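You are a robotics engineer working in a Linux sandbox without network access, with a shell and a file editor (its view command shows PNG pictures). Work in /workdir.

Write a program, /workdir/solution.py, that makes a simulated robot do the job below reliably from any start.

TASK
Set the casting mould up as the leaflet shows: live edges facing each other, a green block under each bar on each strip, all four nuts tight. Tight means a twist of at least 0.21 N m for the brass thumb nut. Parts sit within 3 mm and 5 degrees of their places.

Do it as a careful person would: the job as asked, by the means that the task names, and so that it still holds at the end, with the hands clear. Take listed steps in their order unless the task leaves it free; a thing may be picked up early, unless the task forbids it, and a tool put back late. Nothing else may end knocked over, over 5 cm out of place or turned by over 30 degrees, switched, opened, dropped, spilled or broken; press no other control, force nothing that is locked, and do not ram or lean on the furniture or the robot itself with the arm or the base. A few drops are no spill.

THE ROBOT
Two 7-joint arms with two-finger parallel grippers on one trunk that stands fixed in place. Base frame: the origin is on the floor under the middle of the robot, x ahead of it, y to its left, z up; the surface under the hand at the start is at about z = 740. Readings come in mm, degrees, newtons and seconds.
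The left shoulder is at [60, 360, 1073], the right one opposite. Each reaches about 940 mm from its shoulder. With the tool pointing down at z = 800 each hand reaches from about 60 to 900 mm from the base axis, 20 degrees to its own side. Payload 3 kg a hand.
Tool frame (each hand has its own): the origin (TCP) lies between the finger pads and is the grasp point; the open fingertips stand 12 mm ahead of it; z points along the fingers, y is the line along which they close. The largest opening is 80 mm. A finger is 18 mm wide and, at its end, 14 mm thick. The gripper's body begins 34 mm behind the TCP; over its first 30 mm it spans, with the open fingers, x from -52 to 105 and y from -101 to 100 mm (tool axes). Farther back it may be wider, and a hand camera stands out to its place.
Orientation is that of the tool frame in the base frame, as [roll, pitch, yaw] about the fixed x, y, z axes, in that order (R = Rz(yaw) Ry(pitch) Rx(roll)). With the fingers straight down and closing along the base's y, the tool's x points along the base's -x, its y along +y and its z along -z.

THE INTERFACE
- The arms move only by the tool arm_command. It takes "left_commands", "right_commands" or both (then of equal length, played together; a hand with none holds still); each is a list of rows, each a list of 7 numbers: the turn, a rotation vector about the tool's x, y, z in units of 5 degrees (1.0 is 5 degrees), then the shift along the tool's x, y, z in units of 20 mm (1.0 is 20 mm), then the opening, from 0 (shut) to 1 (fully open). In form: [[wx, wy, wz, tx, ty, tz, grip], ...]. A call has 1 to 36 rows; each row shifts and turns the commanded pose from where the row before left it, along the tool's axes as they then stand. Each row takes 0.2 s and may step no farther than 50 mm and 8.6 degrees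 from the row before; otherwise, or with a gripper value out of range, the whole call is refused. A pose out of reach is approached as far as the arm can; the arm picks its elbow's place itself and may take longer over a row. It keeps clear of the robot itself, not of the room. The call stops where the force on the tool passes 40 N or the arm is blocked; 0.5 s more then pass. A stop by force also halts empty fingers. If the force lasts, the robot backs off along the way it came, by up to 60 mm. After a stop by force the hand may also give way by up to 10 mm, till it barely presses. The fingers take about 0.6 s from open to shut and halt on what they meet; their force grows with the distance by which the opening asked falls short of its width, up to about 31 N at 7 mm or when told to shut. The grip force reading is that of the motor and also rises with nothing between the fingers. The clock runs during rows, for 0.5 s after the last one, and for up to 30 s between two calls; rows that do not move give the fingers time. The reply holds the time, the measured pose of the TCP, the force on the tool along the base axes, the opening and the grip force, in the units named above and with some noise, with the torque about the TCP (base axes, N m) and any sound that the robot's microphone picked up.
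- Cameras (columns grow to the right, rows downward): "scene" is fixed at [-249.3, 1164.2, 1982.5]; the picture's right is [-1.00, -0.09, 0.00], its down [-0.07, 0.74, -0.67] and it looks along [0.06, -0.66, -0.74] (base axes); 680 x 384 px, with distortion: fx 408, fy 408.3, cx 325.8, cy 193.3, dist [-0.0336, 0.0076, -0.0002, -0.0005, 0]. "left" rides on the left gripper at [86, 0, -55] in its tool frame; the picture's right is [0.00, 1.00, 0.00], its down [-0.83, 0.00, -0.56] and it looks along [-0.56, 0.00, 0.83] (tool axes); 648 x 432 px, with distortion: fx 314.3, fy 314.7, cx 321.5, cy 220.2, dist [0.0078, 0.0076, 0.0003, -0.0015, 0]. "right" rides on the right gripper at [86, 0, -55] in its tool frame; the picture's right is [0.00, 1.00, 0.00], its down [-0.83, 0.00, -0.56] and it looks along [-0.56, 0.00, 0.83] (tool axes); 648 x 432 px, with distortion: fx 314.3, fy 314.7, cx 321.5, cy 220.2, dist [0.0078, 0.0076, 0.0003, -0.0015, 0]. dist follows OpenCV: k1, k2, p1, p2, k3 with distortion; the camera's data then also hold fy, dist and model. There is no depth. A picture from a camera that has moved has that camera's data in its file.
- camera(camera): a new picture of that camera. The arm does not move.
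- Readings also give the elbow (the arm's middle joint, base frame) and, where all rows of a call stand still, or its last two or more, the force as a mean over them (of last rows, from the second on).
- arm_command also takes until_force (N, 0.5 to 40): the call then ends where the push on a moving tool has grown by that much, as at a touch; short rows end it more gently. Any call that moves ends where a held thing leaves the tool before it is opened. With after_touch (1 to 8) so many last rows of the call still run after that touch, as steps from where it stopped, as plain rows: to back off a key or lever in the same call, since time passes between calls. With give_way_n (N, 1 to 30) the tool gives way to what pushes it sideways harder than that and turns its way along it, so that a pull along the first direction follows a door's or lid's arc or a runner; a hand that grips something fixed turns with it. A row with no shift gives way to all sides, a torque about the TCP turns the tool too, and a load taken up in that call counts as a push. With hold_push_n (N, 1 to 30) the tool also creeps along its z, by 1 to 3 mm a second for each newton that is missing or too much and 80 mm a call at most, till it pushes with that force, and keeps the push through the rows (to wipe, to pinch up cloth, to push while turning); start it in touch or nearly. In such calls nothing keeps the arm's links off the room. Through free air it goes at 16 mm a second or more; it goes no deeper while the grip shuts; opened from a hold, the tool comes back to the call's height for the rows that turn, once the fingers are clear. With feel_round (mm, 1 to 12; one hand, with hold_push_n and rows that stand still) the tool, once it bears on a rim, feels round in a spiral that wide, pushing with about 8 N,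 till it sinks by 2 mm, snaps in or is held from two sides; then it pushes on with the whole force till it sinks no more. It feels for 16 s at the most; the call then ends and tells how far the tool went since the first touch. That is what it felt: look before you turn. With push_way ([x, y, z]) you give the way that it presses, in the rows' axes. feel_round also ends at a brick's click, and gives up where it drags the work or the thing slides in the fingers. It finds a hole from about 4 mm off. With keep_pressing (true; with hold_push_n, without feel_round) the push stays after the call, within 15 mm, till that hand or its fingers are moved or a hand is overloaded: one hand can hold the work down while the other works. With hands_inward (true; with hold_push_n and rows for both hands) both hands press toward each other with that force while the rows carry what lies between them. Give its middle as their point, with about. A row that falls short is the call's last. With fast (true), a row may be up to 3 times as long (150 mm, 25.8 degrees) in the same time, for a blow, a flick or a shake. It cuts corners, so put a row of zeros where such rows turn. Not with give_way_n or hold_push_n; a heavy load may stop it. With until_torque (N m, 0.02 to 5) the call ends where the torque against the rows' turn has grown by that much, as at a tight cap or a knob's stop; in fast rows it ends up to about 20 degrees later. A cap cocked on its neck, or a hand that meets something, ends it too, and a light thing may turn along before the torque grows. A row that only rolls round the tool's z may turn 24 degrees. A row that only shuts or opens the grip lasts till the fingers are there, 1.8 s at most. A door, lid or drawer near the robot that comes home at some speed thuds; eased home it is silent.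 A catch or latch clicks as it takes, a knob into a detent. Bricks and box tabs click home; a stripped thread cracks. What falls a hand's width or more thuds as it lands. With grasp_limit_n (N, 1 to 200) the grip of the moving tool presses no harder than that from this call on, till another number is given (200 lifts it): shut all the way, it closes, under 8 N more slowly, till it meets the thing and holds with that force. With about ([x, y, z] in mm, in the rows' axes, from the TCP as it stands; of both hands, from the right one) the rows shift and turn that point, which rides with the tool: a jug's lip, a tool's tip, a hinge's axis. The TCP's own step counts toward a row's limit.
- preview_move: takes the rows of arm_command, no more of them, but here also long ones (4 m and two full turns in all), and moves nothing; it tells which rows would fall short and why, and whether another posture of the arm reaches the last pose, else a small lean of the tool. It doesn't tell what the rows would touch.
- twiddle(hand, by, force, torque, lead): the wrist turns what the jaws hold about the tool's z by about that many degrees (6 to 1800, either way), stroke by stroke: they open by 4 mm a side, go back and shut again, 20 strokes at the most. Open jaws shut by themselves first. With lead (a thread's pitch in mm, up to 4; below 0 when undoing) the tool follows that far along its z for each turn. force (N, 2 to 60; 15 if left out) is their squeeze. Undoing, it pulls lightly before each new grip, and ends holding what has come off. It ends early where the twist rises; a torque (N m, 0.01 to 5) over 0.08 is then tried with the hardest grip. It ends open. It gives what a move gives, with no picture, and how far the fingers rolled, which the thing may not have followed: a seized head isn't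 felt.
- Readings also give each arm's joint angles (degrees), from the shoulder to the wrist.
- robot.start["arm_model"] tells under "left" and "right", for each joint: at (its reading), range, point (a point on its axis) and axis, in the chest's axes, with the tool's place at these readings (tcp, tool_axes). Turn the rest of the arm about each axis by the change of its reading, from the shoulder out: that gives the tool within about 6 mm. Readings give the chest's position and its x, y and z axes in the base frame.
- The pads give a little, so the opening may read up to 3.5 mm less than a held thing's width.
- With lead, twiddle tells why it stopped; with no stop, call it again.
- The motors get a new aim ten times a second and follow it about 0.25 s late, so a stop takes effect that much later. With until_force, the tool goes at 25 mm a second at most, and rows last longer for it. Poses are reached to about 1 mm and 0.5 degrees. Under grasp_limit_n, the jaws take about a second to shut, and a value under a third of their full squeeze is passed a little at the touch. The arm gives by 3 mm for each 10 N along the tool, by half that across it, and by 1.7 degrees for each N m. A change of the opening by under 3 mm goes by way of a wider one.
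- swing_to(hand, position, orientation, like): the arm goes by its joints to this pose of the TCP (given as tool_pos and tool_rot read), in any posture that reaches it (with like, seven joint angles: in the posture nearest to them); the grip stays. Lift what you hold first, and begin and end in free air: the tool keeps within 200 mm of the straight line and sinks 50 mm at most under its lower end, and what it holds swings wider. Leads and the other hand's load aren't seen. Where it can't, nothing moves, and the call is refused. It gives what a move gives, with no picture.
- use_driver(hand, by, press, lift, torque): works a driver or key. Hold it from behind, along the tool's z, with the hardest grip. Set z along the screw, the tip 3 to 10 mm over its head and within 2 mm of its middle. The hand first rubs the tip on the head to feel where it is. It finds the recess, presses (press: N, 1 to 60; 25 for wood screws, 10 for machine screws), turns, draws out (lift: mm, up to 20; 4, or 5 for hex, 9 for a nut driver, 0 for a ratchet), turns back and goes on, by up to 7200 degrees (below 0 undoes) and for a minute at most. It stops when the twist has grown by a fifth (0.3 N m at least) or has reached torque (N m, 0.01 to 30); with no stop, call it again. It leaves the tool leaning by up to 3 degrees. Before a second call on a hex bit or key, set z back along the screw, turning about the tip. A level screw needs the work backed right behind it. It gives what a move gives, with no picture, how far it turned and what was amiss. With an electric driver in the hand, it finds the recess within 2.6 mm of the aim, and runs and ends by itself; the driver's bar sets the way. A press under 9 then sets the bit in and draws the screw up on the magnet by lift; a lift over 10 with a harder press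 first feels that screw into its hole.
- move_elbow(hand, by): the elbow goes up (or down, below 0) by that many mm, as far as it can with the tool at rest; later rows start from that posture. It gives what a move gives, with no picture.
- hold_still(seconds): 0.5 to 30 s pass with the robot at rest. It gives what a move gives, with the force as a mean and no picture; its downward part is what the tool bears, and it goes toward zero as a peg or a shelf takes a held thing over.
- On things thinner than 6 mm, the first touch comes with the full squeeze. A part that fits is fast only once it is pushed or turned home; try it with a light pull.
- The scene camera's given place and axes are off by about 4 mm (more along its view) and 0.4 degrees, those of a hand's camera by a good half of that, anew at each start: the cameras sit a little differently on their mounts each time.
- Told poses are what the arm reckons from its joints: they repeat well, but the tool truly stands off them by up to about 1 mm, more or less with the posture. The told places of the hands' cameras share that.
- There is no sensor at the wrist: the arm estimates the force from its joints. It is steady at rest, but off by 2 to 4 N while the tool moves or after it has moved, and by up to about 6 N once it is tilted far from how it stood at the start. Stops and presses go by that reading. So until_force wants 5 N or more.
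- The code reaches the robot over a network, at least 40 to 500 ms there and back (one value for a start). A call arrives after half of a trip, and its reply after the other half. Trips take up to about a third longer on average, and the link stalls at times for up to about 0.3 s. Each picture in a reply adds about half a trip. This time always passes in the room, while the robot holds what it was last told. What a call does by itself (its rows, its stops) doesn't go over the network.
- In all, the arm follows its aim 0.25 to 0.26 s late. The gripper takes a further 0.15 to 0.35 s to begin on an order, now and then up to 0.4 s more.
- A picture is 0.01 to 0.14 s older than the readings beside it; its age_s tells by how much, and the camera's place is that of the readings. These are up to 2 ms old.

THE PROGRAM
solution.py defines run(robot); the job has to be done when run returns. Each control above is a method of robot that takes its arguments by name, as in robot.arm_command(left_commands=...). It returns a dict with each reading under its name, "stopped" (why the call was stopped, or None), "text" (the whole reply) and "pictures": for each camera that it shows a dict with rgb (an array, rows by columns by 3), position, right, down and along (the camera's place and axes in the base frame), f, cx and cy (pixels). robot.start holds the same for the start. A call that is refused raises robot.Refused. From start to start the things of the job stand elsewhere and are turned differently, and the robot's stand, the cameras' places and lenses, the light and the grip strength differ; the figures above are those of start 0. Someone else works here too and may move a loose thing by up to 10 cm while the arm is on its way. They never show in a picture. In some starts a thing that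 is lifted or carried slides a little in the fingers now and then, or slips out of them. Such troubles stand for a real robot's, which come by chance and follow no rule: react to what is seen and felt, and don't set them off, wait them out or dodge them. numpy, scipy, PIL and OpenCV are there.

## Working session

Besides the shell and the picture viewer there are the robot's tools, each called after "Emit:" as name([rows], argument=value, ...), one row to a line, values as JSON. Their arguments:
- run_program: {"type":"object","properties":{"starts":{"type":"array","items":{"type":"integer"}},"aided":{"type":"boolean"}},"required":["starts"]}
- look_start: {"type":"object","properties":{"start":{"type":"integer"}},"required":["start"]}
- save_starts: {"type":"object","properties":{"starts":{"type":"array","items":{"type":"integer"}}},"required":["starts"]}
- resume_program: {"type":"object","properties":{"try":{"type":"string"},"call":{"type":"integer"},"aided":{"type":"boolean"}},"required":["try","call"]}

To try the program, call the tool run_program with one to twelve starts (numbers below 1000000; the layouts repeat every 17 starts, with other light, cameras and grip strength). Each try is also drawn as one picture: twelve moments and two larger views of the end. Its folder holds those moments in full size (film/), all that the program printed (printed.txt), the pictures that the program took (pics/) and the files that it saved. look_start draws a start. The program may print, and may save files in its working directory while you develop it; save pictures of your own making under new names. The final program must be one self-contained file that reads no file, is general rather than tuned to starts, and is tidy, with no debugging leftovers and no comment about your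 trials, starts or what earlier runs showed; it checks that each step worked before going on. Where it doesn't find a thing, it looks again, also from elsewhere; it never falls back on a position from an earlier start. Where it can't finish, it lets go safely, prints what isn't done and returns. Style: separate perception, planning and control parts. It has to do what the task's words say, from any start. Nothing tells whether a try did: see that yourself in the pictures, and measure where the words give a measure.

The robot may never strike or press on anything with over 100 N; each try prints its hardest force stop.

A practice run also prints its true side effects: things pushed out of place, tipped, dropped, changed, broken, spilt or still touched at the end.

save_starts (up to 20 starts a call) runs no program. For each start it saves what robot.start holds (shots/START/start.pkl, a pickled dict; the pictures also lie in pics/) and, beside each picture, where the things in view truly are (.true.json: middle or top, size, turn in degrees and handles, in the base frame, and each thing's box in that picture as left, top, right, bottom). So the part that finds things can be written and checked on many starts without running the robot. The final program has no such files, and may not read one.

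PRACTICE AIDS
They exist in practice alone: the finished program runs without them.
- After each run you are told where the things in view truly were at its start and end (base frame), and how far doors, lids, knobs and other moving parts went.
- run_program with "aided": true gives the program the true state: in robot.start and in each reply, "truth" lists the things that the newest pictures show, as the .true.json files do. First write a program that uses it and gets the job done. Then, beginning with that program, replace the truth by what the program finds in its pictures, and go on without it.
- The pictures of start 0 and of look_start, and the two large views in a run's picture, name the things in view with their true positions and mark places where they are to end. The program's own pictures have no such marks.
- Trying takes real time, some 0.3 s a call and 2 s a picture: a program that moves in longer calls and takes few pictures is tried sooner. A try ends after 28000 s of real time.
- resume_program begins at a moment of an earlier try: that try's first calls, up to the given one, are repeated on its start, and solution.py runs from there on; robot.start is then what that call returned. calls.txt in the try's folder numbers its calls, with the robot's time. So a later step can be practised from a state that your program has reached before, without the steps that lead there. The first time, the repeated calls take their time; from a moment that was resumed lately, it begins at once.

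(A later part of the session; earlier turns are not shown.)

```bash
cd /workdir && cat src/00_head.py src/10_geometry.py src/20_vision.py
```

```text
"""Set up the casting mould: strips, long walls, short walls, blocks, bars, nuts.

The file has five parts: geometry, perception, planning, control and the job itself.
Lengths are in mm and angles in degrees; a pose is a 4 x 4 matrix in the robot's base frame.
"""
import collections
import contextlib
import functools
import itertools
import math
from dataclasses import dataclass, field, replace

import cv2
import numpy as np
from scipy.spatial import ConvexHull
from scipy.spatial.transform import Rotation


# ======================================================================================
# Geometry: poses, and the shapes of the parts and of the gripper
# ======================================================================================

UP = np.array([0.0, 0.0, 1.0])
DOWN = np.diag([-1.0, 1.0, -1.0, 1.0])
TABLE_Z = 740.0
BOARD_HEIGHT = 9.0
PLATE = 18.0
FULL_OPENING = 80.0
GROOVE_DEPTH = 6.0
STUD_X, STUD_Y, STUD_TOP = 55.0, 77.0, 76.0
STUDS = [(sx * STUD_X, sy * STUD_Y) for sx in (-1, 1) for sy in (-1, 1)]


def shift(x=0.0, y=0.0, z=0.0):
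    pose = np.eye(4)
    pose[:3, 3] = x, y, z
    return pose


def turn(x=0.0, y=0.0, z=0.0):
    """The pose of a rotation vector given in degrees."""
    pose = np.eye(4)
    pose[:3, :3] = Rotation.from_rotvec([x, y, z], degrees=True).as_matrix()
    return pose


def inverse(pose):
    result = np.eye(4)
    result[:3, :3] = pose[:3, :3].T
    result[:3, 3] = -pose[:3, :3].T @ pose[:3, 3]
    return result


def transform(pose, points):
    return np.asarray(points, float) @ pose[:3, :3].T + pose[:3, 3]


def rotation_vector(pose):
    return Rotation.from_matrix(pose[:3, :3]).as_rotvec(degrees=True)


def unit(vectors):
    vectors = np.asarray(vectors, float)
    return vectors / np.maximum(np.linalg.norm(vectors, axis=-1, keepdims=True), 1e-9)


def heading(pose):
    """The direction of a pose's x axis, seen from above."""
    return math.degrees(math.atan2(pose[1, 0], pose[0, 0]))


def tilt(pose):
    return math.degrees(math.acos(np.clip(pose[2, 2], -1.0, 1.0)))


def wrap(angle, period=360.0):
    return (angle + period / 2) % period - period / 2


def distance(a, b):
    return float(np.linalg.norm(a[:3, 3] - b[:3, 3]))


def angle_between(a, b):
    return math.degrees(math.acos(np.clip((np.sum(a[:3, :3] * b[:3, :3]) - 1) / 2, -1.0, 1.0)))


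def raised(pose, height):
    return shift(z=height) @ pose


def upright(pose):
    """The pose with its z axis turned straight up by the shortest way."""
    axis = np.cross(pose[:3, 2], UP)
    if np.linalg.norm(axis) < 1e-6:
        axis = pose[:3, 1]
    result = turn(*(unit(axis) * tilt(pose))) @ pose
    result[:3, 3] = pose[:3, 3]
    return result


def rectangle(half_x, half_y, x=0.0, y=0.0):
    return np.array([(-1, -1), (1, -1), (1, 1), (-1, 1)]) * (half_x, half_y) + (x, y)


def circle(radius, count, x=0.0, y=0.0):
    angles = np.arange(count) * 2 * np.pi / count
    return radius * np.c_[np.cos(angles), np.sin(angles)] + (x, y)


def extrude(outline, low, high):
    return np.vstack([np.c_[outline, np.full(len(outline), z)] for z in (low, high)])


class Solid:
    """A convex body, kept as its corners and its bounding planes."""

    def __init__(self, corners):
        self.corners = np.asarray(corners, float)
        self.planes = np.unique(ConvexHull(self.corners).equations.round(6), axis=0)

    def depth_outside(self, points):
        return (points @ self.planes[:, :3].T + self.planes[:, 3]).max(axis=-1)

    def skin(self, spacing):
        """Points all over the surface."""
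        points = []
        for triangle in self.corners[ConvexHull(self.corners).simplices]:
            count = math.ceil(np.linalg.norm(triangle - np.roll(triangle, 1, axis=0), axis=1).max() / spacing)
            a, b = np.triu_indices(count + 1)
            points.append(np.c_[a, b - a, count - b] @ triangle / count)
        points = np.vstack(points)
        outer_first = points[np.argsort(-np.linalg.norm(points - points.mean(axis=0), axis=1))]
        return outer_first[np.unique(np.round(outer_first / spacing), axis=0, return_index=True)[1]]

    def hides(self, points, eye, margin):
        """Which points are behind or in the body, grown by the margin, as seen from the eye."""
        start = points @ self.planes[:, :3].T + self.planes[:, 3] - margin
        slope = (eye - points) @ self.planes[:, :3].T
        slope = np.where(np.abs(slope) < 1e-9, 1e-9, slope)
        crossing = -start / slope
        enters = np.where(slope < 0, crossing, 0.0).max(axis=1)
        leaves = np.where(slope > 0, crossing, 1.0).min(axis=1)
        return np.maximum(enters, 0.0) < np.minimum(leaves, 1.0)


class Shape:
    """A part in its own frame: convex solids, and sample points along its edges.

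    An edge sample holds a point, its tangent, the normals of the two faces that meet there,
    the radius by which the edge is rounded, and whether it is the rim of a recess.
    """

    def __init__(self, size, step, finest=3.5):
        self.size = np.array(size, float)
        self.step, self.finest = step, finest
        self.solids, self.self_hiding, self.coloured = [], [], []
        self.edges = np.zeros((0, 14))

    def skin(self):
        return np.vstack([solid.skin(0.6 * self.step) for solid in self.solids])

    def add_edge(self, a, b, normal_a, normal_b, radius=0.0, recess=False, step=None):
        a, b = np.asarray(a, float), np.asarray(b, float)
        count = max(1, round(np.linalg.norm(b - a) / (step or self.step)))
        inset = radius * (np.asarray(normal_a, float) + normal_b)
        points = a + (b - a) * ((np.arange(count) + 0.5) / count)[:, None] - inset
        rest = np.r_[unit(b - a), normal_a, normal_b, radius, recess]
        self.edges = np.vstack([self.edges, np.c_[points, np.tile(rest, (count, 1))]])

    def add_rim(self, outline, z, facing, radius=0.0, recess=False):
        """The border of a level face (outline anticlockwise) that looks up (1) or down (-1)."""
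        for a, b in zip(outline, np.roll(outline, -1, axis=0)):
            side = unit([b[1] - a[1], a[0] - b[0], 0.0]) * (-1 if recess else 1)
            step = min(self.step, max(np.linalg.norm(b - a) / 3, self.finest))
            self.add_edge((*a, z), (*b, z), facing * UP, side, radius, recess, step)

    def add_prism(self, outline, low, high, radius=0.0):
        self.add_rim(outline, high, 1, radius)
        self.add_rim(outline, low, -1, radius)
        for before, corner, after in zip(np.roll(outline, 1, axis=0), outline, np.roll(outline, -1, axis=0)):
            first, second = unit(corner - before), unit(after - corner)
            if first[0] * second[1] - first[1] * second[0] > 0.05:
                sharp = first @ second < 0.5
                self.add_edge((*corner, low), (*corner, high), (first[1], -first[0], 0.0),
                              (second[1], -second[0], 0.0), radius * sharp, step=min(self.step, 5.0))
        self.solids.append(Solid(extrude(outline, low, high)))


def base_shape():
    """The base plate; its origin is the middle of its top face."""
    shape = Shape((290, 190, PLATE), 9.0)
    shape.add_rim(rectangle(145, 95), 0.0, 1)
    shape.add_rim(rectangle(99.4, 49.4), 0.0, 1)
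    half = np.array([(125.6, -62.6), (125.6, -49.4), (112.6, -49.4), (112.6, 49.4), (125.6, 49.4), (125.6, 62.6)])
    shape.add_rim(np.vstack([half, -half]), 0.0, 1, recess=True)
    shape.edges[:, 13] = 1.0
    shape.solids = [Solid(extrude(rectangle(145, 95), -PLATE, 0.0))]
    shape.self_hiding = [Solid(extrude(circle(6.0, 8, x, y), 0.0, STUD_TOP)) for x, y in STUDS]
    shape.solids += [Solid(extrude(circle(4.2, 8, x, y), 0.0, STUD_TOP)) for x, y in STUDS]
    shape.coloured = [extrude(rectangle(145, 95), 0.0, 0.0)]
    return shape


def wall_shape(length, slotted):
    """A wall; the long one has two slots in its -y face."""
    shape = Shape((length, 12, 42), 7.0 if slotted else 5.0, finest=1.4)
    outline = rectangle(length / 2, 6)
    if slotted:
        slots = [(x + dx, y) for x in (-106, 106) for dx, y in ((-6.6, -6), (-6.6, -2), (6.6, -2), (6.6, -6))]
        outline = np.vstack([outline[:1], slots, outline[1:]])
    shape.add_prism(outline, -21, 21, radius=0.6)
    shape.coloured = [shape.solids[0].corners]
    return shape


def strip_shape(live_edge):
    """A timber strip with its sawn face at +y and its live edge toward -y."""
    shape = Shape((196, 38, 24), 7.0)
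    outline = np.vstack([np.c_[np.r_[-98, np.arange(-84, 85, 12), 98], live_edge], [(98, 19), (-98, 19)]])
    shape.add_prism(outline, -12, 12)
    shape.live_edge = outline[:-2]
    shape.coloured = [extrude(rectangle(98, 14.5, y=4.5), 12, 12)]
    return shape


def bar_shape():
    shape = Shape((184, 22, 12), 6.0)
    shape.add_prism(rectangle(92, 11), -6, 6, radius=0.3)
    for x in (-STUD_Y, STUD_Y):
        for facing in (1, -1):
            shape.add_rim(circle(5.05, 12, x), 6 * facing, facing, recess=True)
    shape.coloured = [extrude(rectangle(70, 11), 6, 6)]
    return shape


def block_shape():
    shape = Shape((24, 24, 22), 4.0)
    shape.add_prism(circle(12.05, 28), -11, 11, radius=1.2)
    shape.coloured = [shape.solids[0].corners]
    return shape


def nut_shape():
    """A knurled disc with a narrow collar below it."""
    shape = Shape((29, 29, 15), 4.0)
    shape.add_prism(circle(14.1, 28), -2.5, 7.5, radius=0.6)
    shape.add_prism(circle(7.8, 16), -7.5, -2.5)
    shape.edges = shape.edges[(np.abs(shape.edges[:, 2] + 2.5) > 0.01)]
    for facing in (1, -1):
        shape.add_rim(circle(4.3, 12), 7.5 * facing, facing, recess=True)
    shape.self_hiding = [Solid(extrude(circle(12.5, 12), -1.5, 6.0))]
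    shape.coloured = [solid.corners for solid in shape.solids]
    return shape


SHAPES = {
    "base": base_shape(),
    "red strip": strip_shape([-11.1, -12.8, -14.8, -16.8, -18.3, -18.9, -18.3, -16.3, -14.0, -13.8, -12.2,
                              -11.1, -10.5, -11.0, -12.0, -14.0, -17.4]),
    "yellow strip": strip_shape([-15.9, -16.7, -17.0, -18.4, -18.8, -15.3, -13.2, -12.2, -11.0, -10.0, -9.9,
                                 -11.2, -13.2, -13.5, -14.7, -16.6, -18.7]),
    "long wall": wall_shape(250, slotted=True),
    "short wall": wall_shape(106, slotted=False),
    "block": block_shape(),
    "bar": bar_shape(),
    "nut": nut_shape(),
}
ROUND = ("block", "nut")


def lowest(kind, pose):
    return min(transform(pose, solid.corners)[:, 2].min() for solid in SHAPES[kind].solids)


def lying_roll(kind, pose):
    """The quarter turns about its length, in degrees, that bring a long part's frame upright."""
    return 0 if kind in ROUND else 90 * round(math.degrees(math.atan2(-pose[2, 1], pose[2, 2])) / 90)


def finger_boxes(opening):
    """The fingers as boxes in the tool frame: rows of middle and half size."""
    gap = opening / 2
    boxes = [(0, gap + 7.0, 2, 9, 7.0, 10), (0, gap + 12, -14, 10, 8, 6), (0, gap + 18, -29, 10.5, 9, 9)]
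    return np.array([(x, side * y, z, a, b, c) for side in (-1, 1) for x, y, z, a, b, c in boxes])


HAND_BOXES = np.array([(0, 0, -46, 22, 102, 11), (0, 0, -80, 32, 102, 25), (-41, 0, -67, 12, 18, 20),
                       (91, 0, -68, 18, 14, 17), (55, 0, -88, 25, 8, 12), (0, 0, -170, 55, 55, 65)], float)
BOX_SIGNS = np.array(list(itertools.product((-1, 1), repeat=3)))


def box_corners(boxes):
    return boxes[:, None, :3] + BOX_SIGNS * boxes[:, None, 3:]


# ======================================================================================
# Perception, 1: pictures, colours and the fitting of a known shape to its edges
# ======================================================================================

def ramp(values, low, high):
    return np.clip((values - low) / (high - low), 0.0, 1.0)


def glints(rgb, metal):
    """The small, very bright patches that border on the metal's own colour."""
    bright = (rgb[..., :2].min(axis=2) > 205).astype(np.uint8)
    count, labels, stats, _ = cv2.connectedComponentsWithStats(bright)
    beside = np.bincount(labels.ravel(), cv2.dilate(metal, np.ones((7, 7), np.uint8)).ravel(), count)
    keep = (stats[:, 2:4].max(axis=1) < 150) & (beside > 0.05 * stats[:, 4])
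    keep[0] = False
    return cv2.morphologyEx(np.maximum(metal, keep[labels]), cv2.MORPH_CLOSE, np.ones((3, 3), np.uint8))


def colour_map(rgb, kind):
    """For each pixel, how much it looks like the material of a kind of part (0 to 1)."""
    smooth = cv2.GaussianBlur(rgb, (0, 0), 0.7)
    haze = 4.0 if kind == "block" else -6.0
    red, green, blue = np.log(np.maximum(smooth - haze, 4.0)).transpose(2, 0, 1)
    warm, yellow = red - green, green - blue
    if kind == "base":
        return ramp(-np.hypot(warm, yellow), -0.24, -0.14) * ramp(smooth[..., 1], 60, 115)
    if kind == "bar":
        return ramp(blue - red, -0.28, -0.14) * ramp(warm, -0.26, -0.16) * ramp(red - blue, -0.45, -0.3)
    if kind.endswith("wall"):
        return ramp(-yellow, 0.14, 0.25) * ramp(-warm, 0.05, 0.2)
    if kind == "block":
        return ramp(yellow - warm / 2, 0.52, 0.66) * ramp(-warm, 0.24, 0.4) * ramp(smooth[..., 1], 18, 26)
    if kind == "red strip":
        return ramp(warm - yellow / 2, 0.33, 0.46) * ramp(yellow, -0.12, 0.02) * ramp(smooth[..., 0], 30, 55)
    if kind == "yellow strip":
        return ramp(yellow, 0.44, 0.56) * ramp(-warm, -0.5, -0.4) * ramp(warm, 0.03, 0.13) * ramp(smooth[..., 0], 40, 70)
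    if kind == "nut":
        return glints(rgb, ramp(yellow, 0.46, 0.68) * ramp(-warm, -0.55, -0.42) * ramp(warm, -0.25, -0.1))
    grey = np.hypot(warm, yellow) < 0.2
    warm, yellow = (shade - (np.median(shade[grey]) if grey.any() else 0.0) for shade in (warm, yellow))
    if kind == "mat":
        return ramp(yellow, 0.06, 0.12) * ramp(-warm, 0.12, 0.2)
    if kind == "cloth":
        return ramp(warm, 0.38, 0.46) * ramp(yellow, 0.1, 0.2)
    if kind == "basket":
        return np.maximum(ramp(-warm - yellow, 0.12, 0.2) * ramp(-yellow, 0.0, 0.05),
                          ramp(warm, 0.2, 0.3) * ramp(-yellow, 0.0, 0.1))
    return ramp(yellow, 0.15, 0.25) * ramp(warm, 0.04, 0.12) * ramp(-warm, -0.45, -0.38)


@dataclass
class Mount:
    """How a hand's camera truly sits, relative to where it is told to be."""
    correction: np.ndarray = field(default_factory=lambda: np.eye(4))
    calibrated: bool = False


class View:
    """A picture of a hand camera with the tool's pose and opening at that moment."""

    def __init__(self, picture, tool, opening, mount):
        self.pixels = np.asarray(picture["rgb"], np.uint8)
        self.height, self.width = self.pixels.shape[:2]
        self.focal = np.array([picture["f"], picture.get("fy", picture["f"])], float)
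        self.centre = np.array([picture["cx"], picture["cy"]], float)
        self.distortion = np.asarray(picture.get("dist", np.zeros(5)), float)
        self.told = shift(*picture["position"])
        axes = np.array([picture["right"], picture["down"], picture["along"]], float).T
        self.told[:3, :3] = Rotation.from_matrix(axes).as_matrix()
        self.tool, self.opening, self.mount = tool, opening, mount
        self.rgb = self.pixels.astype(np.float32)
        self._colours, self._clear = {}, {}

    @property
    def pose(self):
        return self.told @ self.mount.correction

    @property
    def eye(self):
        return self.pose[:3, 3]

    def colour(self, kind):
        if kind not in self._colours:
            self._colours[kind] = colour_map(self.rgb, kind).astype(np.float32)
        return self._colours[kind]

    def project(self, points):
        """Pixels and depths of points given in the base frame."""
        local = transform(inverse(self.pose), points)
        depth = np.maximum(local[..., 2], 1.0)
        x, y = np.clip(local[..., 0] / depth, -4, 4), np.clip(local[..., 1] / depth, -4, 4)
        k1, k2, p1, p2, k3 = self.distortion
        r2 = x * x + y * y
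        capped = np.minimum(r2, 2.0)
        scale = 1 + capped * (k1 + capped * (k2 + capped * k3))
        bent = np.stack([x * scale + 2 * p1 * x * y + p2 * (r2 + 2 * x * x),
                         y * scale + 2 * p2 * x * y + p1 * (r2 + 2 * y * y)], axis=-1)
        return bent * self.focal + self.centre, depth

    def paint(self, bodies):
        """The mask of convex bodies, each given by its corners in the base frame."""
        mask = np.zeros((self.height, self.width), np.uint8)
        for corners in bodies:
            pixels, depth = self.project(corners)
            if (depth > 5.0).sum() >= 3:
                hull = cv2.convexHull(np.round(pixels[depth > 5.0] * 8).astype(np.int32))
                cv2.fillConvexPoly(mask, hull, 1, shift=3)
        return mask

    def paint_things(self, things):
        """The mask of (kind, pose) pairs; of the base, only the studs."""
        return self.paint([transform(pose, solid.corners) for kind, pose in things
                           for solid in SHAPES[kind].solids[kind == "base":]])

    @property
    def clear(self):
        """The mask of pixels that show neither the fingers nor the picture's border."""
        calibrated = self.mount.calibrated
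        if calibrated not in self._clear:
            fingers = self.paint(transform(self.tool, box_corners(finger_boxes(self.opening))))
            grow = 9 if calibrated else 35
            clear = 1 - cv2.dilate(fingers, cv2.getStructuringElement(cv2.MORPH_ELLIPSE, (grow, grow)))
            clear[:4], clear[-3:], clear[:, :3], clear[:, -3:] = 0, 0, 0, 0
            self._clear[calibrated] = clear.astype(np.float32)
        return self._clear[calibrated]

    @staticmethod
    def sample(image, pixels, method=cv2.INTER_LINEAR):
        grid = np.asarray(pixels, np.float32).reshape(len(pixels), -1, 2)
        values = cv2.remap(image, grid, None, method, borderMode=cv2.BORDER_CONSTANT)
        return values.reshape(pixels.shape[:-1] + image.shape[2:])

    def shows(self, points):
        return self.sample(self.clear, self.project(points)[0]) > 0.99


def hidden_by(things, points, eye, margin):
    """Which points lie behind or right beside the things, given as (kind, pose) pairs."""
    hidden = np.zeros(len(points), bool)
    if not len(points):
        return hidden
    middle = points.mean(axis=0)
    spread = np.linalg.norm(points - middle, axis=1).max()
    for kind, pose in things:
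        along = np.clip((pose[:3, 3] - middle) @ (eye - middle) / np.sum((eye - middle) ** 2), 0, 1)
        if np.linalg.norm(pose[:3, 3] - middle - along * (eye - middle)) < spread + SHAPES[kind].size[0]:
            back = inverse(pose)
            for solid in SHAPES[kind].solids:
                hidden |= solid.hides(transform(back, points), transform(back, eye), margin)
    return hidden


def visible_edges(kind, pose, view, others):
    """The edge samples that a view should show: points and tangents in the part's frame,
    the way out of the part, and which of them lie on its outline."""
    shape = SHAPES[kind]
    core, tangent, normal_a, normal_b = (shape.edges[:, i:i + 3] for i in (0, 3, 6, 9))
    radius, recess = shape.edges[:, 12:13], shape.edges[:, 13] > 0
    eye = transform(inverse(pose), view.eye)
    sight = unit(eye - core)
    facing_a, facing_b = (normal_a * sight).sum(axis=1), (normal_b * sight).sum(axis=1)
    outline = (facing_a * facing_b < 0) & ~recess
    crease = (facing_a > 0.15) & ((facing_b > 0.15) | recess)
    upright_edge = np.abs(tangent[:, 2]) > 0.9
    crease &= ~upright_edge | ((normal_a * normal_b).sum(axis=1) < 0.5)
    middle = unit(normal_a + normal_b)
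    across = unit(np.cross(tangent, sight))
    across *= np.where((across * middle).sum(axis=1, keepdims=True) < 0, -1, 1)
    points = core + radius * np.where(outline[:, None], across, middle)
    keep = (outline | crease) & (np.abs((tangent * sight).sum(axis=1)) < 0.96)
    for solid in shape.self_hiding:
        keep &= ~solid.hides(points, eye, 0.0)
    world = transform(pose, points)
    keep &= view.shows(world)
    keep[keep] = ~hidden_by(others, world[keep], view.eye, 2.5 if kind == "base" else 0.8)
    return points[keep], tangent[keep], across[keep], outline[keep]


@dataclass
class Matches:
    """Edge samples of a part with the places where a picture shows those edges."""
    view: View
    points: np.ndarray
    pixels: np.ndarray
    normals: np.ndarray
    weights: np.ndarray
    outline: np.ndarray
    lengthwise: np.ndarray

    def residuals(self, pose):
        return ((self.view.project(transform(pose, self.points))[0] - self.pixels) * self.normals).sum(axis=1)

    def hits(self, pose):
        """Which samples have a clear edge within about a pixel, or 0.7 mm where that is more."""
        depth = self.view.project(transform(pose, self.points))[1]
        return (np.abs(self.residuals(pose)) < np.maximum(1.2, 0.7 * self.view.focal[0] / depth)) & (self.weights > 0.15)


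def match_edges(kind, pose, view, others, reach):
    """Search across each visible edge, up to `reach` mm, for the step in the picture."""
    points, tangents, outward, outline = visible_edges(kind, pose, view, others)
    if len(points) < 3:
        return None
    pixels, depth = view.project(transform(pose, points))
    along = unit(view.project(transform(pose, points + 0.2 * tangents))[0] - pixels)
    normals = np.c_[along[:, 1], -along[:, 0]]
    out = view.project(transform(pose, points + 0.2 * outward))[0] - pixels
    normals *= np.where((normals * out).sum(axis=1) < 0, -1, 1)[:, None]
    span = np.maximum(reach * view.focal[0] / depth, 2.0)
    spacing = np.maximum(span / 12, 0.4)
    offsets = spacing[:, None] * np.arange(-19, 20)
    line = pixels[:, None] + offsets[..., None] * normals[:, None]
    profile = sum(view.sample(view.rgb, line + side * along[:, None], cv2.INTER_CUBIC) for side in (-1, 0, 1)) / 3
    before, after = profile[:, 3:-7], profile[:, 7:-3]
    step = np.linalg.norm(after - before, axis=2)
    contrast = step / (np.linalg.norm(after + before, axis=2) / 2 + 40.0)
    colour = view.sample(view.colour(kind), line)
    inside, outside = np.maximum(colour[:, :-10], colour[:, 2:-8]), colour[:, 10:]
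    if kind == "base":
        evidence = np.where((before - after).sum(axis=2) > 0, 1.0, 0.0) * (0.2 + inside)
    elif kind == "bar":
        evidence = 0.3 + 0.7 * np.maximum(inside, outside)
    elif kind.endswith("strip"):
        evidence = 0.05 + np.where(outline[:, None], inside * (1 - 0.6 * outside), np.maximum(inside, outside))
    else:
        evidence = np.where(outline[:, None], 0.03 + inside * (1 - 0.8 * outside), 0.5 * np.maximum(inside, outside))
    offsets = offsets[:, 5:-5]
    usable = np.zeros(step.shape, bool)
    usable[:, 1:-1] = (step[:, 1:-1] >= step[:, :-2]) & (step[:, 1:-1] > step[:, 2:])
    usable &= (np.abs(offsets) <= span[:, None]) & (view.sample(view.clear, line[:, 5:-5]) > 0.99)
    strength = usable * np.tanh(contrast / 0.2) * evidence
    best = np.clip((strength * np.exp(-0.7 * (offsets / span[:, None]) ** 2)).argmax(axis=1), 1, step.shape[1] - 2)
    rows = np.arange(len(best))
    left, peak, right = (step[rows, best + i] for i in (-1, 0, 1))
    fine = np.clip(0.5 * (left - right) / np.minimum(left - 2 * peak + right, -1e-6), -1, 1)
    found = pixels + (offsets[rows, best] + fine * spacing)[:, None] * normals
    return Matches(view, points, found, normals, ramp(strength[rows, best], 0.05, 0.35), outline,
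                   np.abs(tangents[:, 0]) > 0.8)


def nudged(pose, step):
    """The pose after a shift (mm) and a turn (degrees) along its own axes."""
    return pose @ shift(*step[:3]) @ turn(*step[3:])


def pose_error(reference, pose):
    relative = inverse(reference) @ pose
    return np.r_[relative[:3, 3], rotation_vector(relative)]


def pose_jacobian(match, pose):
    """How the residuals of the matches change with a nudge of the part's pose."""
    view = match.view
    relative = inverse(view.pose) @ pose
    local = transform(relative, match.points)
    gradient = match.normals * view.focal / local[:, 2:]
    gradient = np.c_[gradient, -(gradient * local[:, :2]).sum(axis=1) / local[:, 2]]
    own = gradient @ relative[:3, :3]
    part = np.c_[own, np.radians(np.cross(match.points, own))]
    camera = -np.c_[gradient, np.radians(np.cross(local, gradient))]
    return part, camera


@dataclass
class Fit:
    """A part's pose as the pictures show it, and how well they bear it out."""
    pose: np.ndarray
    support: float = 0.0
    count: int = 0
    spread: np.ndarray = field(default_factory=lambda: np.full(6, 99.0))
    score: float = 0.0


def fit_shape(kind, guess, views, freedom, reach=4.0, others=(), mount=None):
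    """Refine a pose on the edges in the views. `freedom` is how far it may be off along and about
    its own axes. With a mount, that camera's seat on its hand is refined as well."""
    pose = guess.copy()
    prior = 1.0 / np.r_[freedom, (3.0, 3.0, 3.0, 0.3, 0.3, 0.3) if mount else ()] ** 2
    size = len(prior)
    reaches = [reach] + [reach * 0.6 ** i for i in range(8) if reach * 0.6 ** i > 1.0] + [0.8]
    for reach in reaches:
        matches = [m for m in (match_edges(kind, pose, view, others, reach) for view in views) if m]
        if not matches:
            return Fit(guess)
        for _ in range(3):
            offset = np.r_[pose_error(guess, pose), pose_error(np.eye(4), mount.correction) if mount else ()]
            normal, slope = np.diag(prior), prior * offset
            for match in matches:
                residuals = match.residuals(pose)
                scale = max(0.35, 0.25 * reach * match.view.focal[0] / np.linalg.norm(match.view.eye - pose[:3, 3]))
                weights = match.weights / (1 + (residuals / scale) ** 2) / max(scale, 0.7) ** 2
                jacobian = np.hstack(pose_jacobian(match, pose))[:, :size]
                normal = normal + jacobian.T @ (jacobian * weights[:, None])
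                slope = slope + jacobian.T @ (weights * residuals)
            step = -np.linalg.solve(normal, slope)
            pose = nudged(pose, step[:6])
            if mount:
                mount.correction = nudged(mount.correction, step[6:])
    hits = np.concatenate([m.hits(pose) for m in matches])
    votes = np.concatenate([np.where(m.outline | (kind == "base"), 1.0, 0.4) for m in matches])
    lengthwise = np.concatenate([m.lengthwise for m in matches])
    support = float(hits @ votes / (votes.sum() + 2.0))
    if kind not in ROUND and (~lengthwise).sum() > 10:
        support = math.sqrt(support * (hits @ (votes * ~lengthwise) + 1) / (votes @ ~lengthwise + 2))
    return Fit(pose, support, int(hits.sum()), np.sqrt(np.diag(np.linalg.inv(normal)))[:6])


def colour_agreement(kind, pose, views, others=()):
    """The share of the part's picture that has its colour, and of a band around it that has too."""
    shape = SHAPES[kind]
    sums = np.zeros(4)
    for view in views:
        body = view.paint([transform(pose, solid.corners) for solid in shape.solids])
        if not body.any():
            continue
        x, y, width, height = cv2.boundingRect(body)
        window = np.s_[max(y - 12, 0):y + height + 12, max(x - 12, 0):x + width + 12]
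        core = transform(pose, 0.8 * shape.skin)
        in_front = [thing for thing in others if hidden_by([thing], core, view.eye, -0.5).any()]
        unhidden, open_ground = (view.clear[window] * (1 - cv2.dilate(view.paint_things(things)[window], np.ones((3, 3))))
                                 for things in (in_front, others))
        face = view.paint([transform(pose, corners) for corners in shape.coloured])[window]
        inner = cv2.erode(face, np.ones((3, 3), np.uint8)) * unhidden
        band = int(np.clip(2.5 * view.focal[0] / np.linalg.norm(view.eye - pose[:3, 3]), 3, 8))
        grown = [cv2.dilate(body[window], np.ones((2 * n + 1, 2 * n + 1), np.uint8)) for n in (1, band + 1)]
        ring = (grown[1] - grown[0]) * open_ground
        colour = view.colour(kind)[window]
        sums += (colour * inner).sum(), inner.sum(), (colour * ring).sum(), ring.sum()
    return sums[0] / (sums[1] + 10.0), sums[2] / (sums[3] + 10.0)
```

```bash
cd /workdir && cat src/30_search.py src/35_bench.py
```

```text
# ======================================================================================
# Perception, 2: finding parts in a set of pictures
# ======================================================================================

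SURE_SCORE = {"bar": 0.72, "nut": 0.58, "block": 0.66}
FAIR_SCORE = 0.42


class Plan:
    """A square grid over a patch of the bench, onto which pictures are laid at a chosen height."""

    def __init__(self, low, high, cell):
        self.low, self.cell = np.array(low, float), cell
        self.xy = np.stack(np.meshgrid(*(np.arange(a, b, cell) for a, b in zip(low, high))), axis=-1)

    def lay(self, views, layer, heights):
        """The mean over the views of what `layer(view)` shows at all of the heights at once."""
        total, weight = 0.0, 0.0
        for view in views:
            pixels = [view.project(np.dstack([self.xy, np.full(self.xy.shape[:2], z)]))[0] for z in heights]
            value = np.min([view.sample(layer(view), p) for p in pixels], axis=0)
            seen = np.min([view.sample(view.clear, p) for p in pixels], axis=0)
            seen = seen / np.sum((self.xy - view.eye[:2]) ** 2 + (view.eye[2] - heights[0]) ** 2 / 2, axis=2)
            seen = seen[..., None] if value.ndim == 3 else seen
            total, weight = total + seen * value, weight + seen
        return (total / np.maximum(weight, 1e-12)).astype(np.float32)

    def cover(self, things, margin):
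        """The mask of cells under the things."""
        mask = np.zeros(self.xy.shape[:2], np.uint8)
        for kind, pose in things:
            for solid in SHAPES[kind].solids:
                cells = (transform(pose, solid.corners)[:, :2] - self.low) / self.cell
                cv2.fillConvexPoly(mask, cv2.convexHull(np.round(cells).astype(np.int32)), 1)
        return cv2.distanceTransform(1 - mask, cv2.DIST_L2, 3) <= margin / self.cell

    def peaks(self, image, template, length, width, count):
        """Where a template of this length and width fits best: (strength, x, y, heading)."""
        rows, columns = image.shape[:2]
        side = int(math.hypot(rows, columns))
        best, angles = np.zeros((rows, columns), np.float32), np.zeros((rows, columns))
        for angle in np.arange(0, 180, max(3.0, 500 / length)) if length > 30 else (0, 45):
            warp = cv2.getRotationMatrix2D((columns / 2, rows / 2), angle, 1.0)
            warp[:, 2] += (side - columns) / 2, (side - rows) / 2
            turned = cv2.warpAffine(image, warp, (side, side))

            def means(along, across, *offsets):
                blurred = cv2.blur(turned, (round(along / self.cell) | 1, round(across / self.cell) | 1))
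                return [np.roll(blurred, (-round(y / self.cell), -round(x / self.cell)), (0, 1)) for x, y in offsets]

            strength = cv2.warpAffine(template(means, length, width), warp, (columns, rows), flags=cv2.WARP_INVERSE_MAP)
            angles[strength > best] = angle
            best = np.maximum(best, strength)
        found = []
        while len(found) < count and best.max() > 0.1:
            cell = np.unravel_index(best.argmax(), best.shape)
            found.append((float(best[cell]), *self.xy[cell], angles[cell]))
            local = (self.xy - self.xy[cell]) @ turn(z=angles[cell])[:2, :2]
            best[(np.abs(local) < (0.5 * length + 6, 0.5 * width + 9)).all(axis=2)] = 0
        return found


def patch_template(means, length, width):
    """A patch of a colour with none of that colour around it."""
    flanks = means(length, 9, (0, width / 2 + 10), (0, -width / 2 - 10))
    ends = means(9, width, (length / 2 + 10, 0), (-length / 2 - 10, 0))
    return means(length, width, (0, 0))[0] - 0.3 * sum(flanks) - 0.15 * sum(ends)


def frame_template(means, length, width):
    """A patch of a colour whose middle may be covered."""
    inner = means(length - 6, 15, (0, width / 2 - 10), (0, 10 - width / 2))
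    inner += means(15, width - 6, (length / 2 - 10, 0), (10 - length / 2, 0))
    outer = means(length, 9, (0, width / 2 + 8), (0, -width / 2 - 8)) + means(9, width, (length / 2 + 8, 0), (-length / 2 - 8, 0))
    return (sum(inner) - 0.7 * sum(outer)) / 4


def bar_template(means, length, width):
    """A grey band, greyer, lighter or darker than both sides, with a dark spot near each end."""
    band, left, right = means(length - 50, 9, (0, 0), (0, width / 2 + 9), (0, -width / 2 - 9))
    steps = np.stack([band - left, band - right])
    ridge = np.maximum(steps[..., 1].min(axis=0), -steps[..., 1].max(axis=0))
    sides = np.maximum(steps[..., 0].min(axis=0), 0.6 * np.tanh(4 * ridge))
    spots = means(6, 6, (STUD_Y, 0), (STUD_Y - 15, 0), (-STUD_Y, 0), (15 - STUD_Y, 0))
    holes = np.minimum(*((spots[i + 1] - spots[i]) @ (0.3, 1.0) for i in (0, 2)))
    return (band[..., 0] * sides * (0.3 + 0.7 * np.tanh(5 * np.maximum(holes, 0)))).astype(np.float32)


def bar_layer(view):
    return np.dstack([view.colour("bar"), np.log((view.rgb[..., 1] + 20.0) / 140)])


def attitudes(kind, fallen):
    """The ways a part can rest: groups of turns that give the same outline from above."""
    half, over, side = turn(z=180), turn(x=180), turn(x=90)
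    if kind in ROUND or kind == "base" or (kind in ("bar", "short wall") and not fallen):
        return [[np.eye(4)]]
    if kind in ("bar", "short wall"):
        return [[np.eye(4)], [side]]
    if not fallen:
        return [[np.eye(4), half]]
    if kind == "long wall":
        return [[np.eye(4), half], [side, inverse(side)]]
    return [[np.eye(4), half, over, half @ over], [inverse(side), half @ inverse(side)]]


def judged(kind, fit, views, others):
    """The fit with its score: do both the edges and the colours bear it out?"""
    inside, around = colour_agreement(kind, fit.pose, views, others)
    if kind in ("bar", "base"):
        around = 0.0
    fit.score = fit.support * min(1.0, 0.2 + inside) * (1 - around) * min(1.0, fit.count / 15)
    if kind not in ROUND:
        rolled = math.degrees(math.asin(np.abs(fit.pose[2, 1:3]).min()))
        fit.score *= 1 - (0.05 if lying_roll(kind, fit.pose) else 0.3) * ramp(rolled, 3.0, 8.0)
    return fit


def showing(views, point, count):
    """The nearest few views that have the point in their picture."""
    def within(view):
        pixel, depth = view.project(point)
        return depth > 20 and -40 < pixel[0] < view.width + 40 and -40 < pixel[1] < view.height + 40
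    return sorted(filter(within, views), key=lambda view: np.linalg.norm(view.eye - point))[:count]


def refit(kind, guess, views, others, play=5.0):
    """Fit a resting part whose pose is known to within about `play` mm."""
    if kind in ROUND:
        freedom = (play, play, play, 8.0, 8.0, 0.01)
    elif kind == "base":
        freedom = (play, play, 0.5, 0.05, 0.05, play / 2)
    elif lying_roll(kind, guess):
        freedom = (play, play, play, 6.0, play / 2, play / 2)
    else:
        freedom = (play, play, play / 2, 1.0, 2.0, play / 2)
    return judged(kind, fit_shape(kind, guess, views, freedom, play, others), views, others)


def best_lean(kind, fit, views, others):
    """Try other leans of a part, unless it clearly fits as it is."""
    if fit.score > (0.85 if kind in ROUND else 0.6) or fit.score < 0.1:
        return fit
    middle, few = shift(*fit.pose[:3, 3]), views[:3]
    if kind in ROUND:
        leans = (30, 60, 90, 130) if kind == "nut" else (35, 90)
        turns = [np.eye(4), turn(x=180)] + [turn(z=z) @ turn(x=lean) for lean in leans for z in range(0, 360, 45)]
        starts, freedom, reach = [middle @ t for t in turns], (3, 3, 3, 12, 12, 0.01), 2.5
    else:
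        length = SHAPES[kind].size[0]
        starts = [middle @ turn(z=heading(fit.pose)) @ turn(y=math.degrees(math.asin(rise / length))) @ turn(x=roll)
                  for rise in (0, -18, 18, -38, 38) for roll in range(0, 180 if kind in ("bar", "short wall") else 360, 30)]
        freedom, reach = (8, 8, 8, 12, 4, 4), 8.0
    rough = [judged(kind, fit_shape(kind, start, few, freedom, reach, others), few, others) for start in starts]
    fits = [refit(kind, f.pose, views, others, 2.0) for f in sorted(rough, key=lambda f: -f.score)[:3]]
    return max([fit] + fits, key=lambda f: f.score - 0.03 * (tilt(f.pose) > 5))


def search(kind, views, plan, known, count, levels=(TABLE_Z, TABLE_Z + BOARD_HEIGHT), fallen=False):
    """Up to `count` parts of a kind that the views show on the plan, apart from the known things."""
    solid = [thing for thing in known if thing[0] != "base"]
    guesses = []
    for turns, level in itertools.product(attitudes(kind, fallen), levels):
        length, width, height = np.abs(turns[0][:3, :3]) @ SHAPES[kind].size
        top = level + height
        if kind == "bar":
            image, template = plan.lay(views, bar_layer, [top]), bar_template
        else:
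            heights = [top] if kind == "base" or kind.endswith("strip") else [level + 0.3 * height, top - 1]
            free = ~plan.cover([(k, pose) for k, pose in solid if level + 3 < pose[2, 3] < top + 12], 3)
            image, template = plan.lay(views, lambda view: view.colour(kind), heights) * free, patch_template
        if kind in ROUND:
            length, width = 0.85 * length, 0.85 * width
        for strength, x, y, angle in plan.peaks(image, template, length, width, count + 3):
            middle = shift(x, y, top if kind == "base" else level + height / 2) @ turn(z=angle)
            guesses += [(strength, middle @ t) for t in turns]
    strongest = max((strength for strength, _ in guesses), default=0.0)
    fits = [refit(kind, pose, showing(views, pose[:3, 3], 5), known, 5.0 if kind in ROUND else 8.0)
            for strength, pose in guesses if strength > 0.25 * strongest]

    def taken(fit):
        return any(overlap(kind, fit.pose, *thing) for thing in solid + [(kind, f.pose) for f in found])

    found, tries = [], itertools.count()
    for fit in sorted(fits, key=lambda fit: -fit.score):
        if fit.score > 0.1 and not taken(fit):
            near = showing(views, fit.pose[:3, 3], 5)
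            if kind not in ROUND:
                fit = refit(kind, fit.pose, near, known, 3.0)
            if kind in ROUND or fallen and sum(f.score > 0.6 for f in found) < count and next(tries) < 3:
                fit = best_lean(kind, fit, near, known)
            if fit.score > 0.3 and TABLE_Z - 6 < lowest(kind, fit.pose) < max(levels) + 12 and not taken(fit):
                found.append(fit)
    return sorted(found, key=lambda fit: -fit.score)[:count]


def search_laden_base(last, load, views):
    """The base within a hand's length of its last pose; `load` holds its parts, with poses in its own frame."""
    plan = Plan(last[:2, 3] - 330, last[:2, 3] + 330, 3.0)
    image = plan.lay(views, lambda view: view.colour("base"), [last[2, 3]])
    guesses = [last] + [shift(x, y, last[2, 3]) @ turn(z=heading(last) + wrap(angle - heading(last), 180))
                        for _, x, y, angle in plan.peaks(image, frame_template, *SHAPES["base"].size[:2], 3)]
    fits = [fit_shape("base", guess @ shift(x, y), views, (9, 9, 0.5, 0.05, 0.05, 4.5), 9.0,
                      [(kind, guess @ shift(x, y) @ pose) for kind, pose in load])
            for guess in guesses for x, y in ((0, 0), (12, 0), (-12, 0), (0, 12), (0, -12))]
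    return max((fit for fit in fits if fit.support > 0.4), key=lambda fit: fit.support, default=None)


def overlap(kind, pose, other_kind, other_pose):
    """Whether a part would stand well inside another thing."""
    line = np.outer(np.linspace(-0.4, 0.4, 9), (SHAPES[kind].size[0], 0, 0))
    points = transform(inverse(other_pose) @ pose, line)
    return bool(np.mean(SHAPES[other_kind].solids[0].depth_outside(points) < (10.0 if kind == other_kind else 5.0)) > 0.4)


def confirm(kind, guess, views, others):
    """The fit of a part that should be near the guess, or None if the views don't bear that out."""
    starts = [guess, guess @ turn(z=180)] if kind == "long wall" else [guess]
    for play in (3.0, 8.0):
        fit = max((refit(kind, start, views, others, play) for start in starts), key=lambda fit: fit.score)
        if kind in ROUND or lying_roll(kind, guess):
            fit = best_lean(kind, fit, views, others)
        if fit.score > (0.6 if kind in ROUND else 0.45):
            return fit
    return None


def fit_held(kind, guess, view, others):
    """The fit of a part between the fingers. One picture tells little about distance, so the simplest
    account wins: the part is where it was taken, or it has slid down, or it has moved along the pads."""
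    def fitted(along, down, swing, reach, drop=0.0):
        sideways = 1.5 if kind.endswith("strip") else 0.4
        freedom = (along, sideways, down, 0.7, swing, 0.01 if kind in ROUND else sideways)
        return judged(kind, fit_shape(kind, raised(guess, -drop), [view], freedom, reach, others), [view], others)

    best = fitted(0.3, 0.3, 0.4, 2.0)
    moved = np.linalg.norm(pose_error(guess, best.pose)[[0, 2]]) > 1.0
    if moved or best.score < 0.6:
        slid = max((fitted(0.3, play, play / 3, play) for play in (4.0, 10.0)), key=lambda fit: fit.score)
        if slid.pose[2, 3] < guess[2, 3] and slid.score > best.score + (-0.03 if moved else 0.1):
            best = slid
    for drop in (3.0, 6.0):
        slid = fitted(0.3, 1.5, 0.6, 2.0, drop)
        if best.pose[2, 3] - slid.pose[2, 3] > 2.8 and slid.count > best.count + 2 and slid.score > best.score + 0.02:
            best = slid
    for play in (4.0, 8.0, 14.0):
        if best.score < 0.6:
            best = max(best, fitted(play, play, 1.5 * play, play), key=lambda fit: fit.score + 0.17 * (fit is best))
    return best

# ======================================================================================
# Perception, 3: what else is on the bench
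# ======================================================================================

LEAFLET_WIDTH, LEAFLET_LENGTH, LEAFLET_LEAN = 420.0, 300.0, 60.0
MAT_SIZE, BOARD_SIZE = (420.0, 372.0), (300.0, 246.0)
BASKET_HEIGHT, CLOTH_HEIGHT, RIB_HEIGHT = 102.0, 70.0, 7.5


def leaflet_points(foot, across, up):
    """A grid of points on the face of the leaflet, whose lower edge runs along the foot's y."""
    rise, side = np.meshgrid(up, across, indexing="ij")
    return transform(foot @ turn(y=-LEAFLET_LEAN), np.dstack([rise, side, 0 * rise]))


def find_leaflet(views, base):
    """The foot of the leaning plane behind the base on which all views show the same drawing."""
    views = showing(views, base[:3, 3] + (250, 0, 60), 5)
    greys = [np.log(view.rgb[..., 1] + 20.0) for view in views]

    def laid(foot, across, up):
        for view, grey in zip(views, greys):
            pixels = view.project(leaflet_points(foot, across, up))[0]
            yield view.sample(grey, pixels), (view.sample(view.clear, pixels) > 0.99).astype(np.float32)

    def agreement(foot):
        details = [(grey - cv2.blur(grey * seen, (9, 9)) / (cv2.blur(seen, (9, 9)) + 1e-6)) * seen
                   for grey, seen in laid(foot, np.arange(-170, 171, 4.0), np.arange(10, 200, 4.0))]
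        own = sum(np.sum(detail ** 2) for detail in details)
        return (np.sum(sum(details) ** 2) - own) / (own + 1e-6)

    middle = shift(*base[:2, 3], TABLE_Z)
    foot = max((middle @ shift(x) @ turn(z=angle) for x in range(110, 300, 5) for angle in range(-15, 16, 3)),
               key=agreement)
    if agreement(foot) < 0.15:
        return None
    across = np.arange(-340, 341, 4.0)
    pictures = list(laid(foot, across, np.arange(10, 160, 4.0)))
    steps = sum(((grey[:, 3:] - grey[:, :-3]) * seen[:, 3:] * seen[:, :-3]).clip(-0.3, 0.3).sum(axis=0)
                for grey, seen in pictures)
    span = round(LEAFLET_WIDTH / 4)
    return foot @ shift(y=across[(steps[:-span] - steps[span:]).argmax()] + 6 + LEAFLET_WIDTH / 2)


def patches(mask, plan, least):
    """The mask without what is narrower than `least` mm."""
    size = round(least / plan.cell) | 1
    closed = cv2.morphologyEx(mask.astype(np.uint8), cv2.MORPH_CLOSE, np.ones((3, 3), np.uint8))
    return cv2.morphologyEx(closed, cv2.MORPH_OPEN, cv2.getStructuringElement(cv2.MORPH_ELLIPSE, (size, size)))


def filled(mask):
    """The mask with each of its patches grown to its convex hull."""
    result = np.zeros_like(mask)
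    for outline in cv2.findContours(mask, cv2.RETR_EXTERNAL, cv2.CHAIN_APPROX_SIMPLE)[0]:
        cv2.fillConvexPoly(result, cv2.convexHull(outline), 1)
    return result


def sheets(image, plan, size, count):
    """The masks of up to `count` rectangles of a known size that stand out in the image."""
    found = plan.peaks(image.astype(np.float32), patch_template, *size, count)
    return [(np.abs((plan.xy - (x, y)) @ turn(z=angle)[:2, :2]) < np.divide(size, 2)).all(axis=2)
            for strength, x, y, angle in found if strength > 0.35]


class Bench:
    """The bench apart from the parts: how high it is, and where there is room to put a thing down."""

    def __init__(self, views, plan, things):
        def seen(kind, *heights):
            return plan.lay(views, lambda view: view.colour(kind), [TABLE_Z + height for height in heights])

        self.plan = plan
        parts = plan.cover(things[1:], 6)
        cloth = patches((seen("cloth", 12) > 0.35) & ~parts, plan, 50)
        basket = filled(patches(seen("basket", 20, 100) > 0.5, plan, 75))
        inward = cv2.distanceTransform(cloth, cv2.DIST_L2, 3) * plan.cell
        self.height = TABLE_Z + np.maximum(cloth * np.minimum(CLOTH_HEIGHT, 20 + 1.3 * inward),
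                                           BASKET_HEIGHT * cv2.dilate(basket, np.ones((5, 5), np.uint8)))
        self.room, self.ribbed = np.zeros_like(parts), np.zeros_like(parts)
        for mat in sheets(np.where(plan.cover(things, 0), 0.7, seen("mat", 0)), plan, MAT_SIZE, 1):
            self.room |= mat
        wood = seen("wood", BOARD_HEIGHT)
        grey = plan.lay(views, lambda view: np.log(view.rgb[..., 1] + 20.0), [TABLE_Z + BOARD_HEIGHT + 3])
        lines = cv2.morphologyEx(grey, cv2.MORPH_BLACKHAT, np.ones((5, 5), np.uint8)) > 0.15
        for board in sheets(np.where(parts, 0.6, wood), plan, BOARD_SIZE, 2):
            self.height[board] = np.maximum(self.height[board], TABLE_Z + BOARD_HEIGHT)
            inner = cv2.erode(board.astype(np.uint8), np.ones((9, 9), np.uint8)) > 0
            ribbed = (inner & lines & ~plan.cover(things, 20)).sum() > 8
            self.room[board], self.ribbed[inner] = not ribbed, ribbed
        self.leaflet = find_leaflet(views, things[0][1])
        self.points = self.raised_points()

    def is_ribbed(self, point):
        column, row = np.clip(np.round((point - self.plan.low) / self.plan.cell), 0, np.subtract(self.ribbed.shape[::-1], 1))
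        return bool(self.ribbed[int(row), int(column)])

    def raised_points(self):
        """Points on all that stands above the table."""
        covered = self.height > TABLE_Z
        points = [np.c_[self.plan.xy[covered], self.height[covered]]]
        for z in np.arange(TABLE_Z + 15, self.height.max(), 12.0):
            above = (self.height > z).astype(np.uint8)
            rim = above > cv2.erode(above, np.ones((3, 3), np.uint8))
            points.append(np.c_[self.plan.xy[rim], np.full(rim.sum(), z)])
        if self.leaflet is not None:
            half = LEAFLET_WIDTH / 2 + 5
            face = leaflet_points(self.leaflet, np.arange(-half, half + 1, 8.0), np.arange(0, LEAFLET_LENGTH, 8.0))
            points += [face.reshape(-1, 3)]
            points += [edge + self.leaflet[:3, 0] * depth for edge in (face[:, 0], face[:, -1]) for depth in (15, 30, 45, 60)]
        return np.vstack(points)
```

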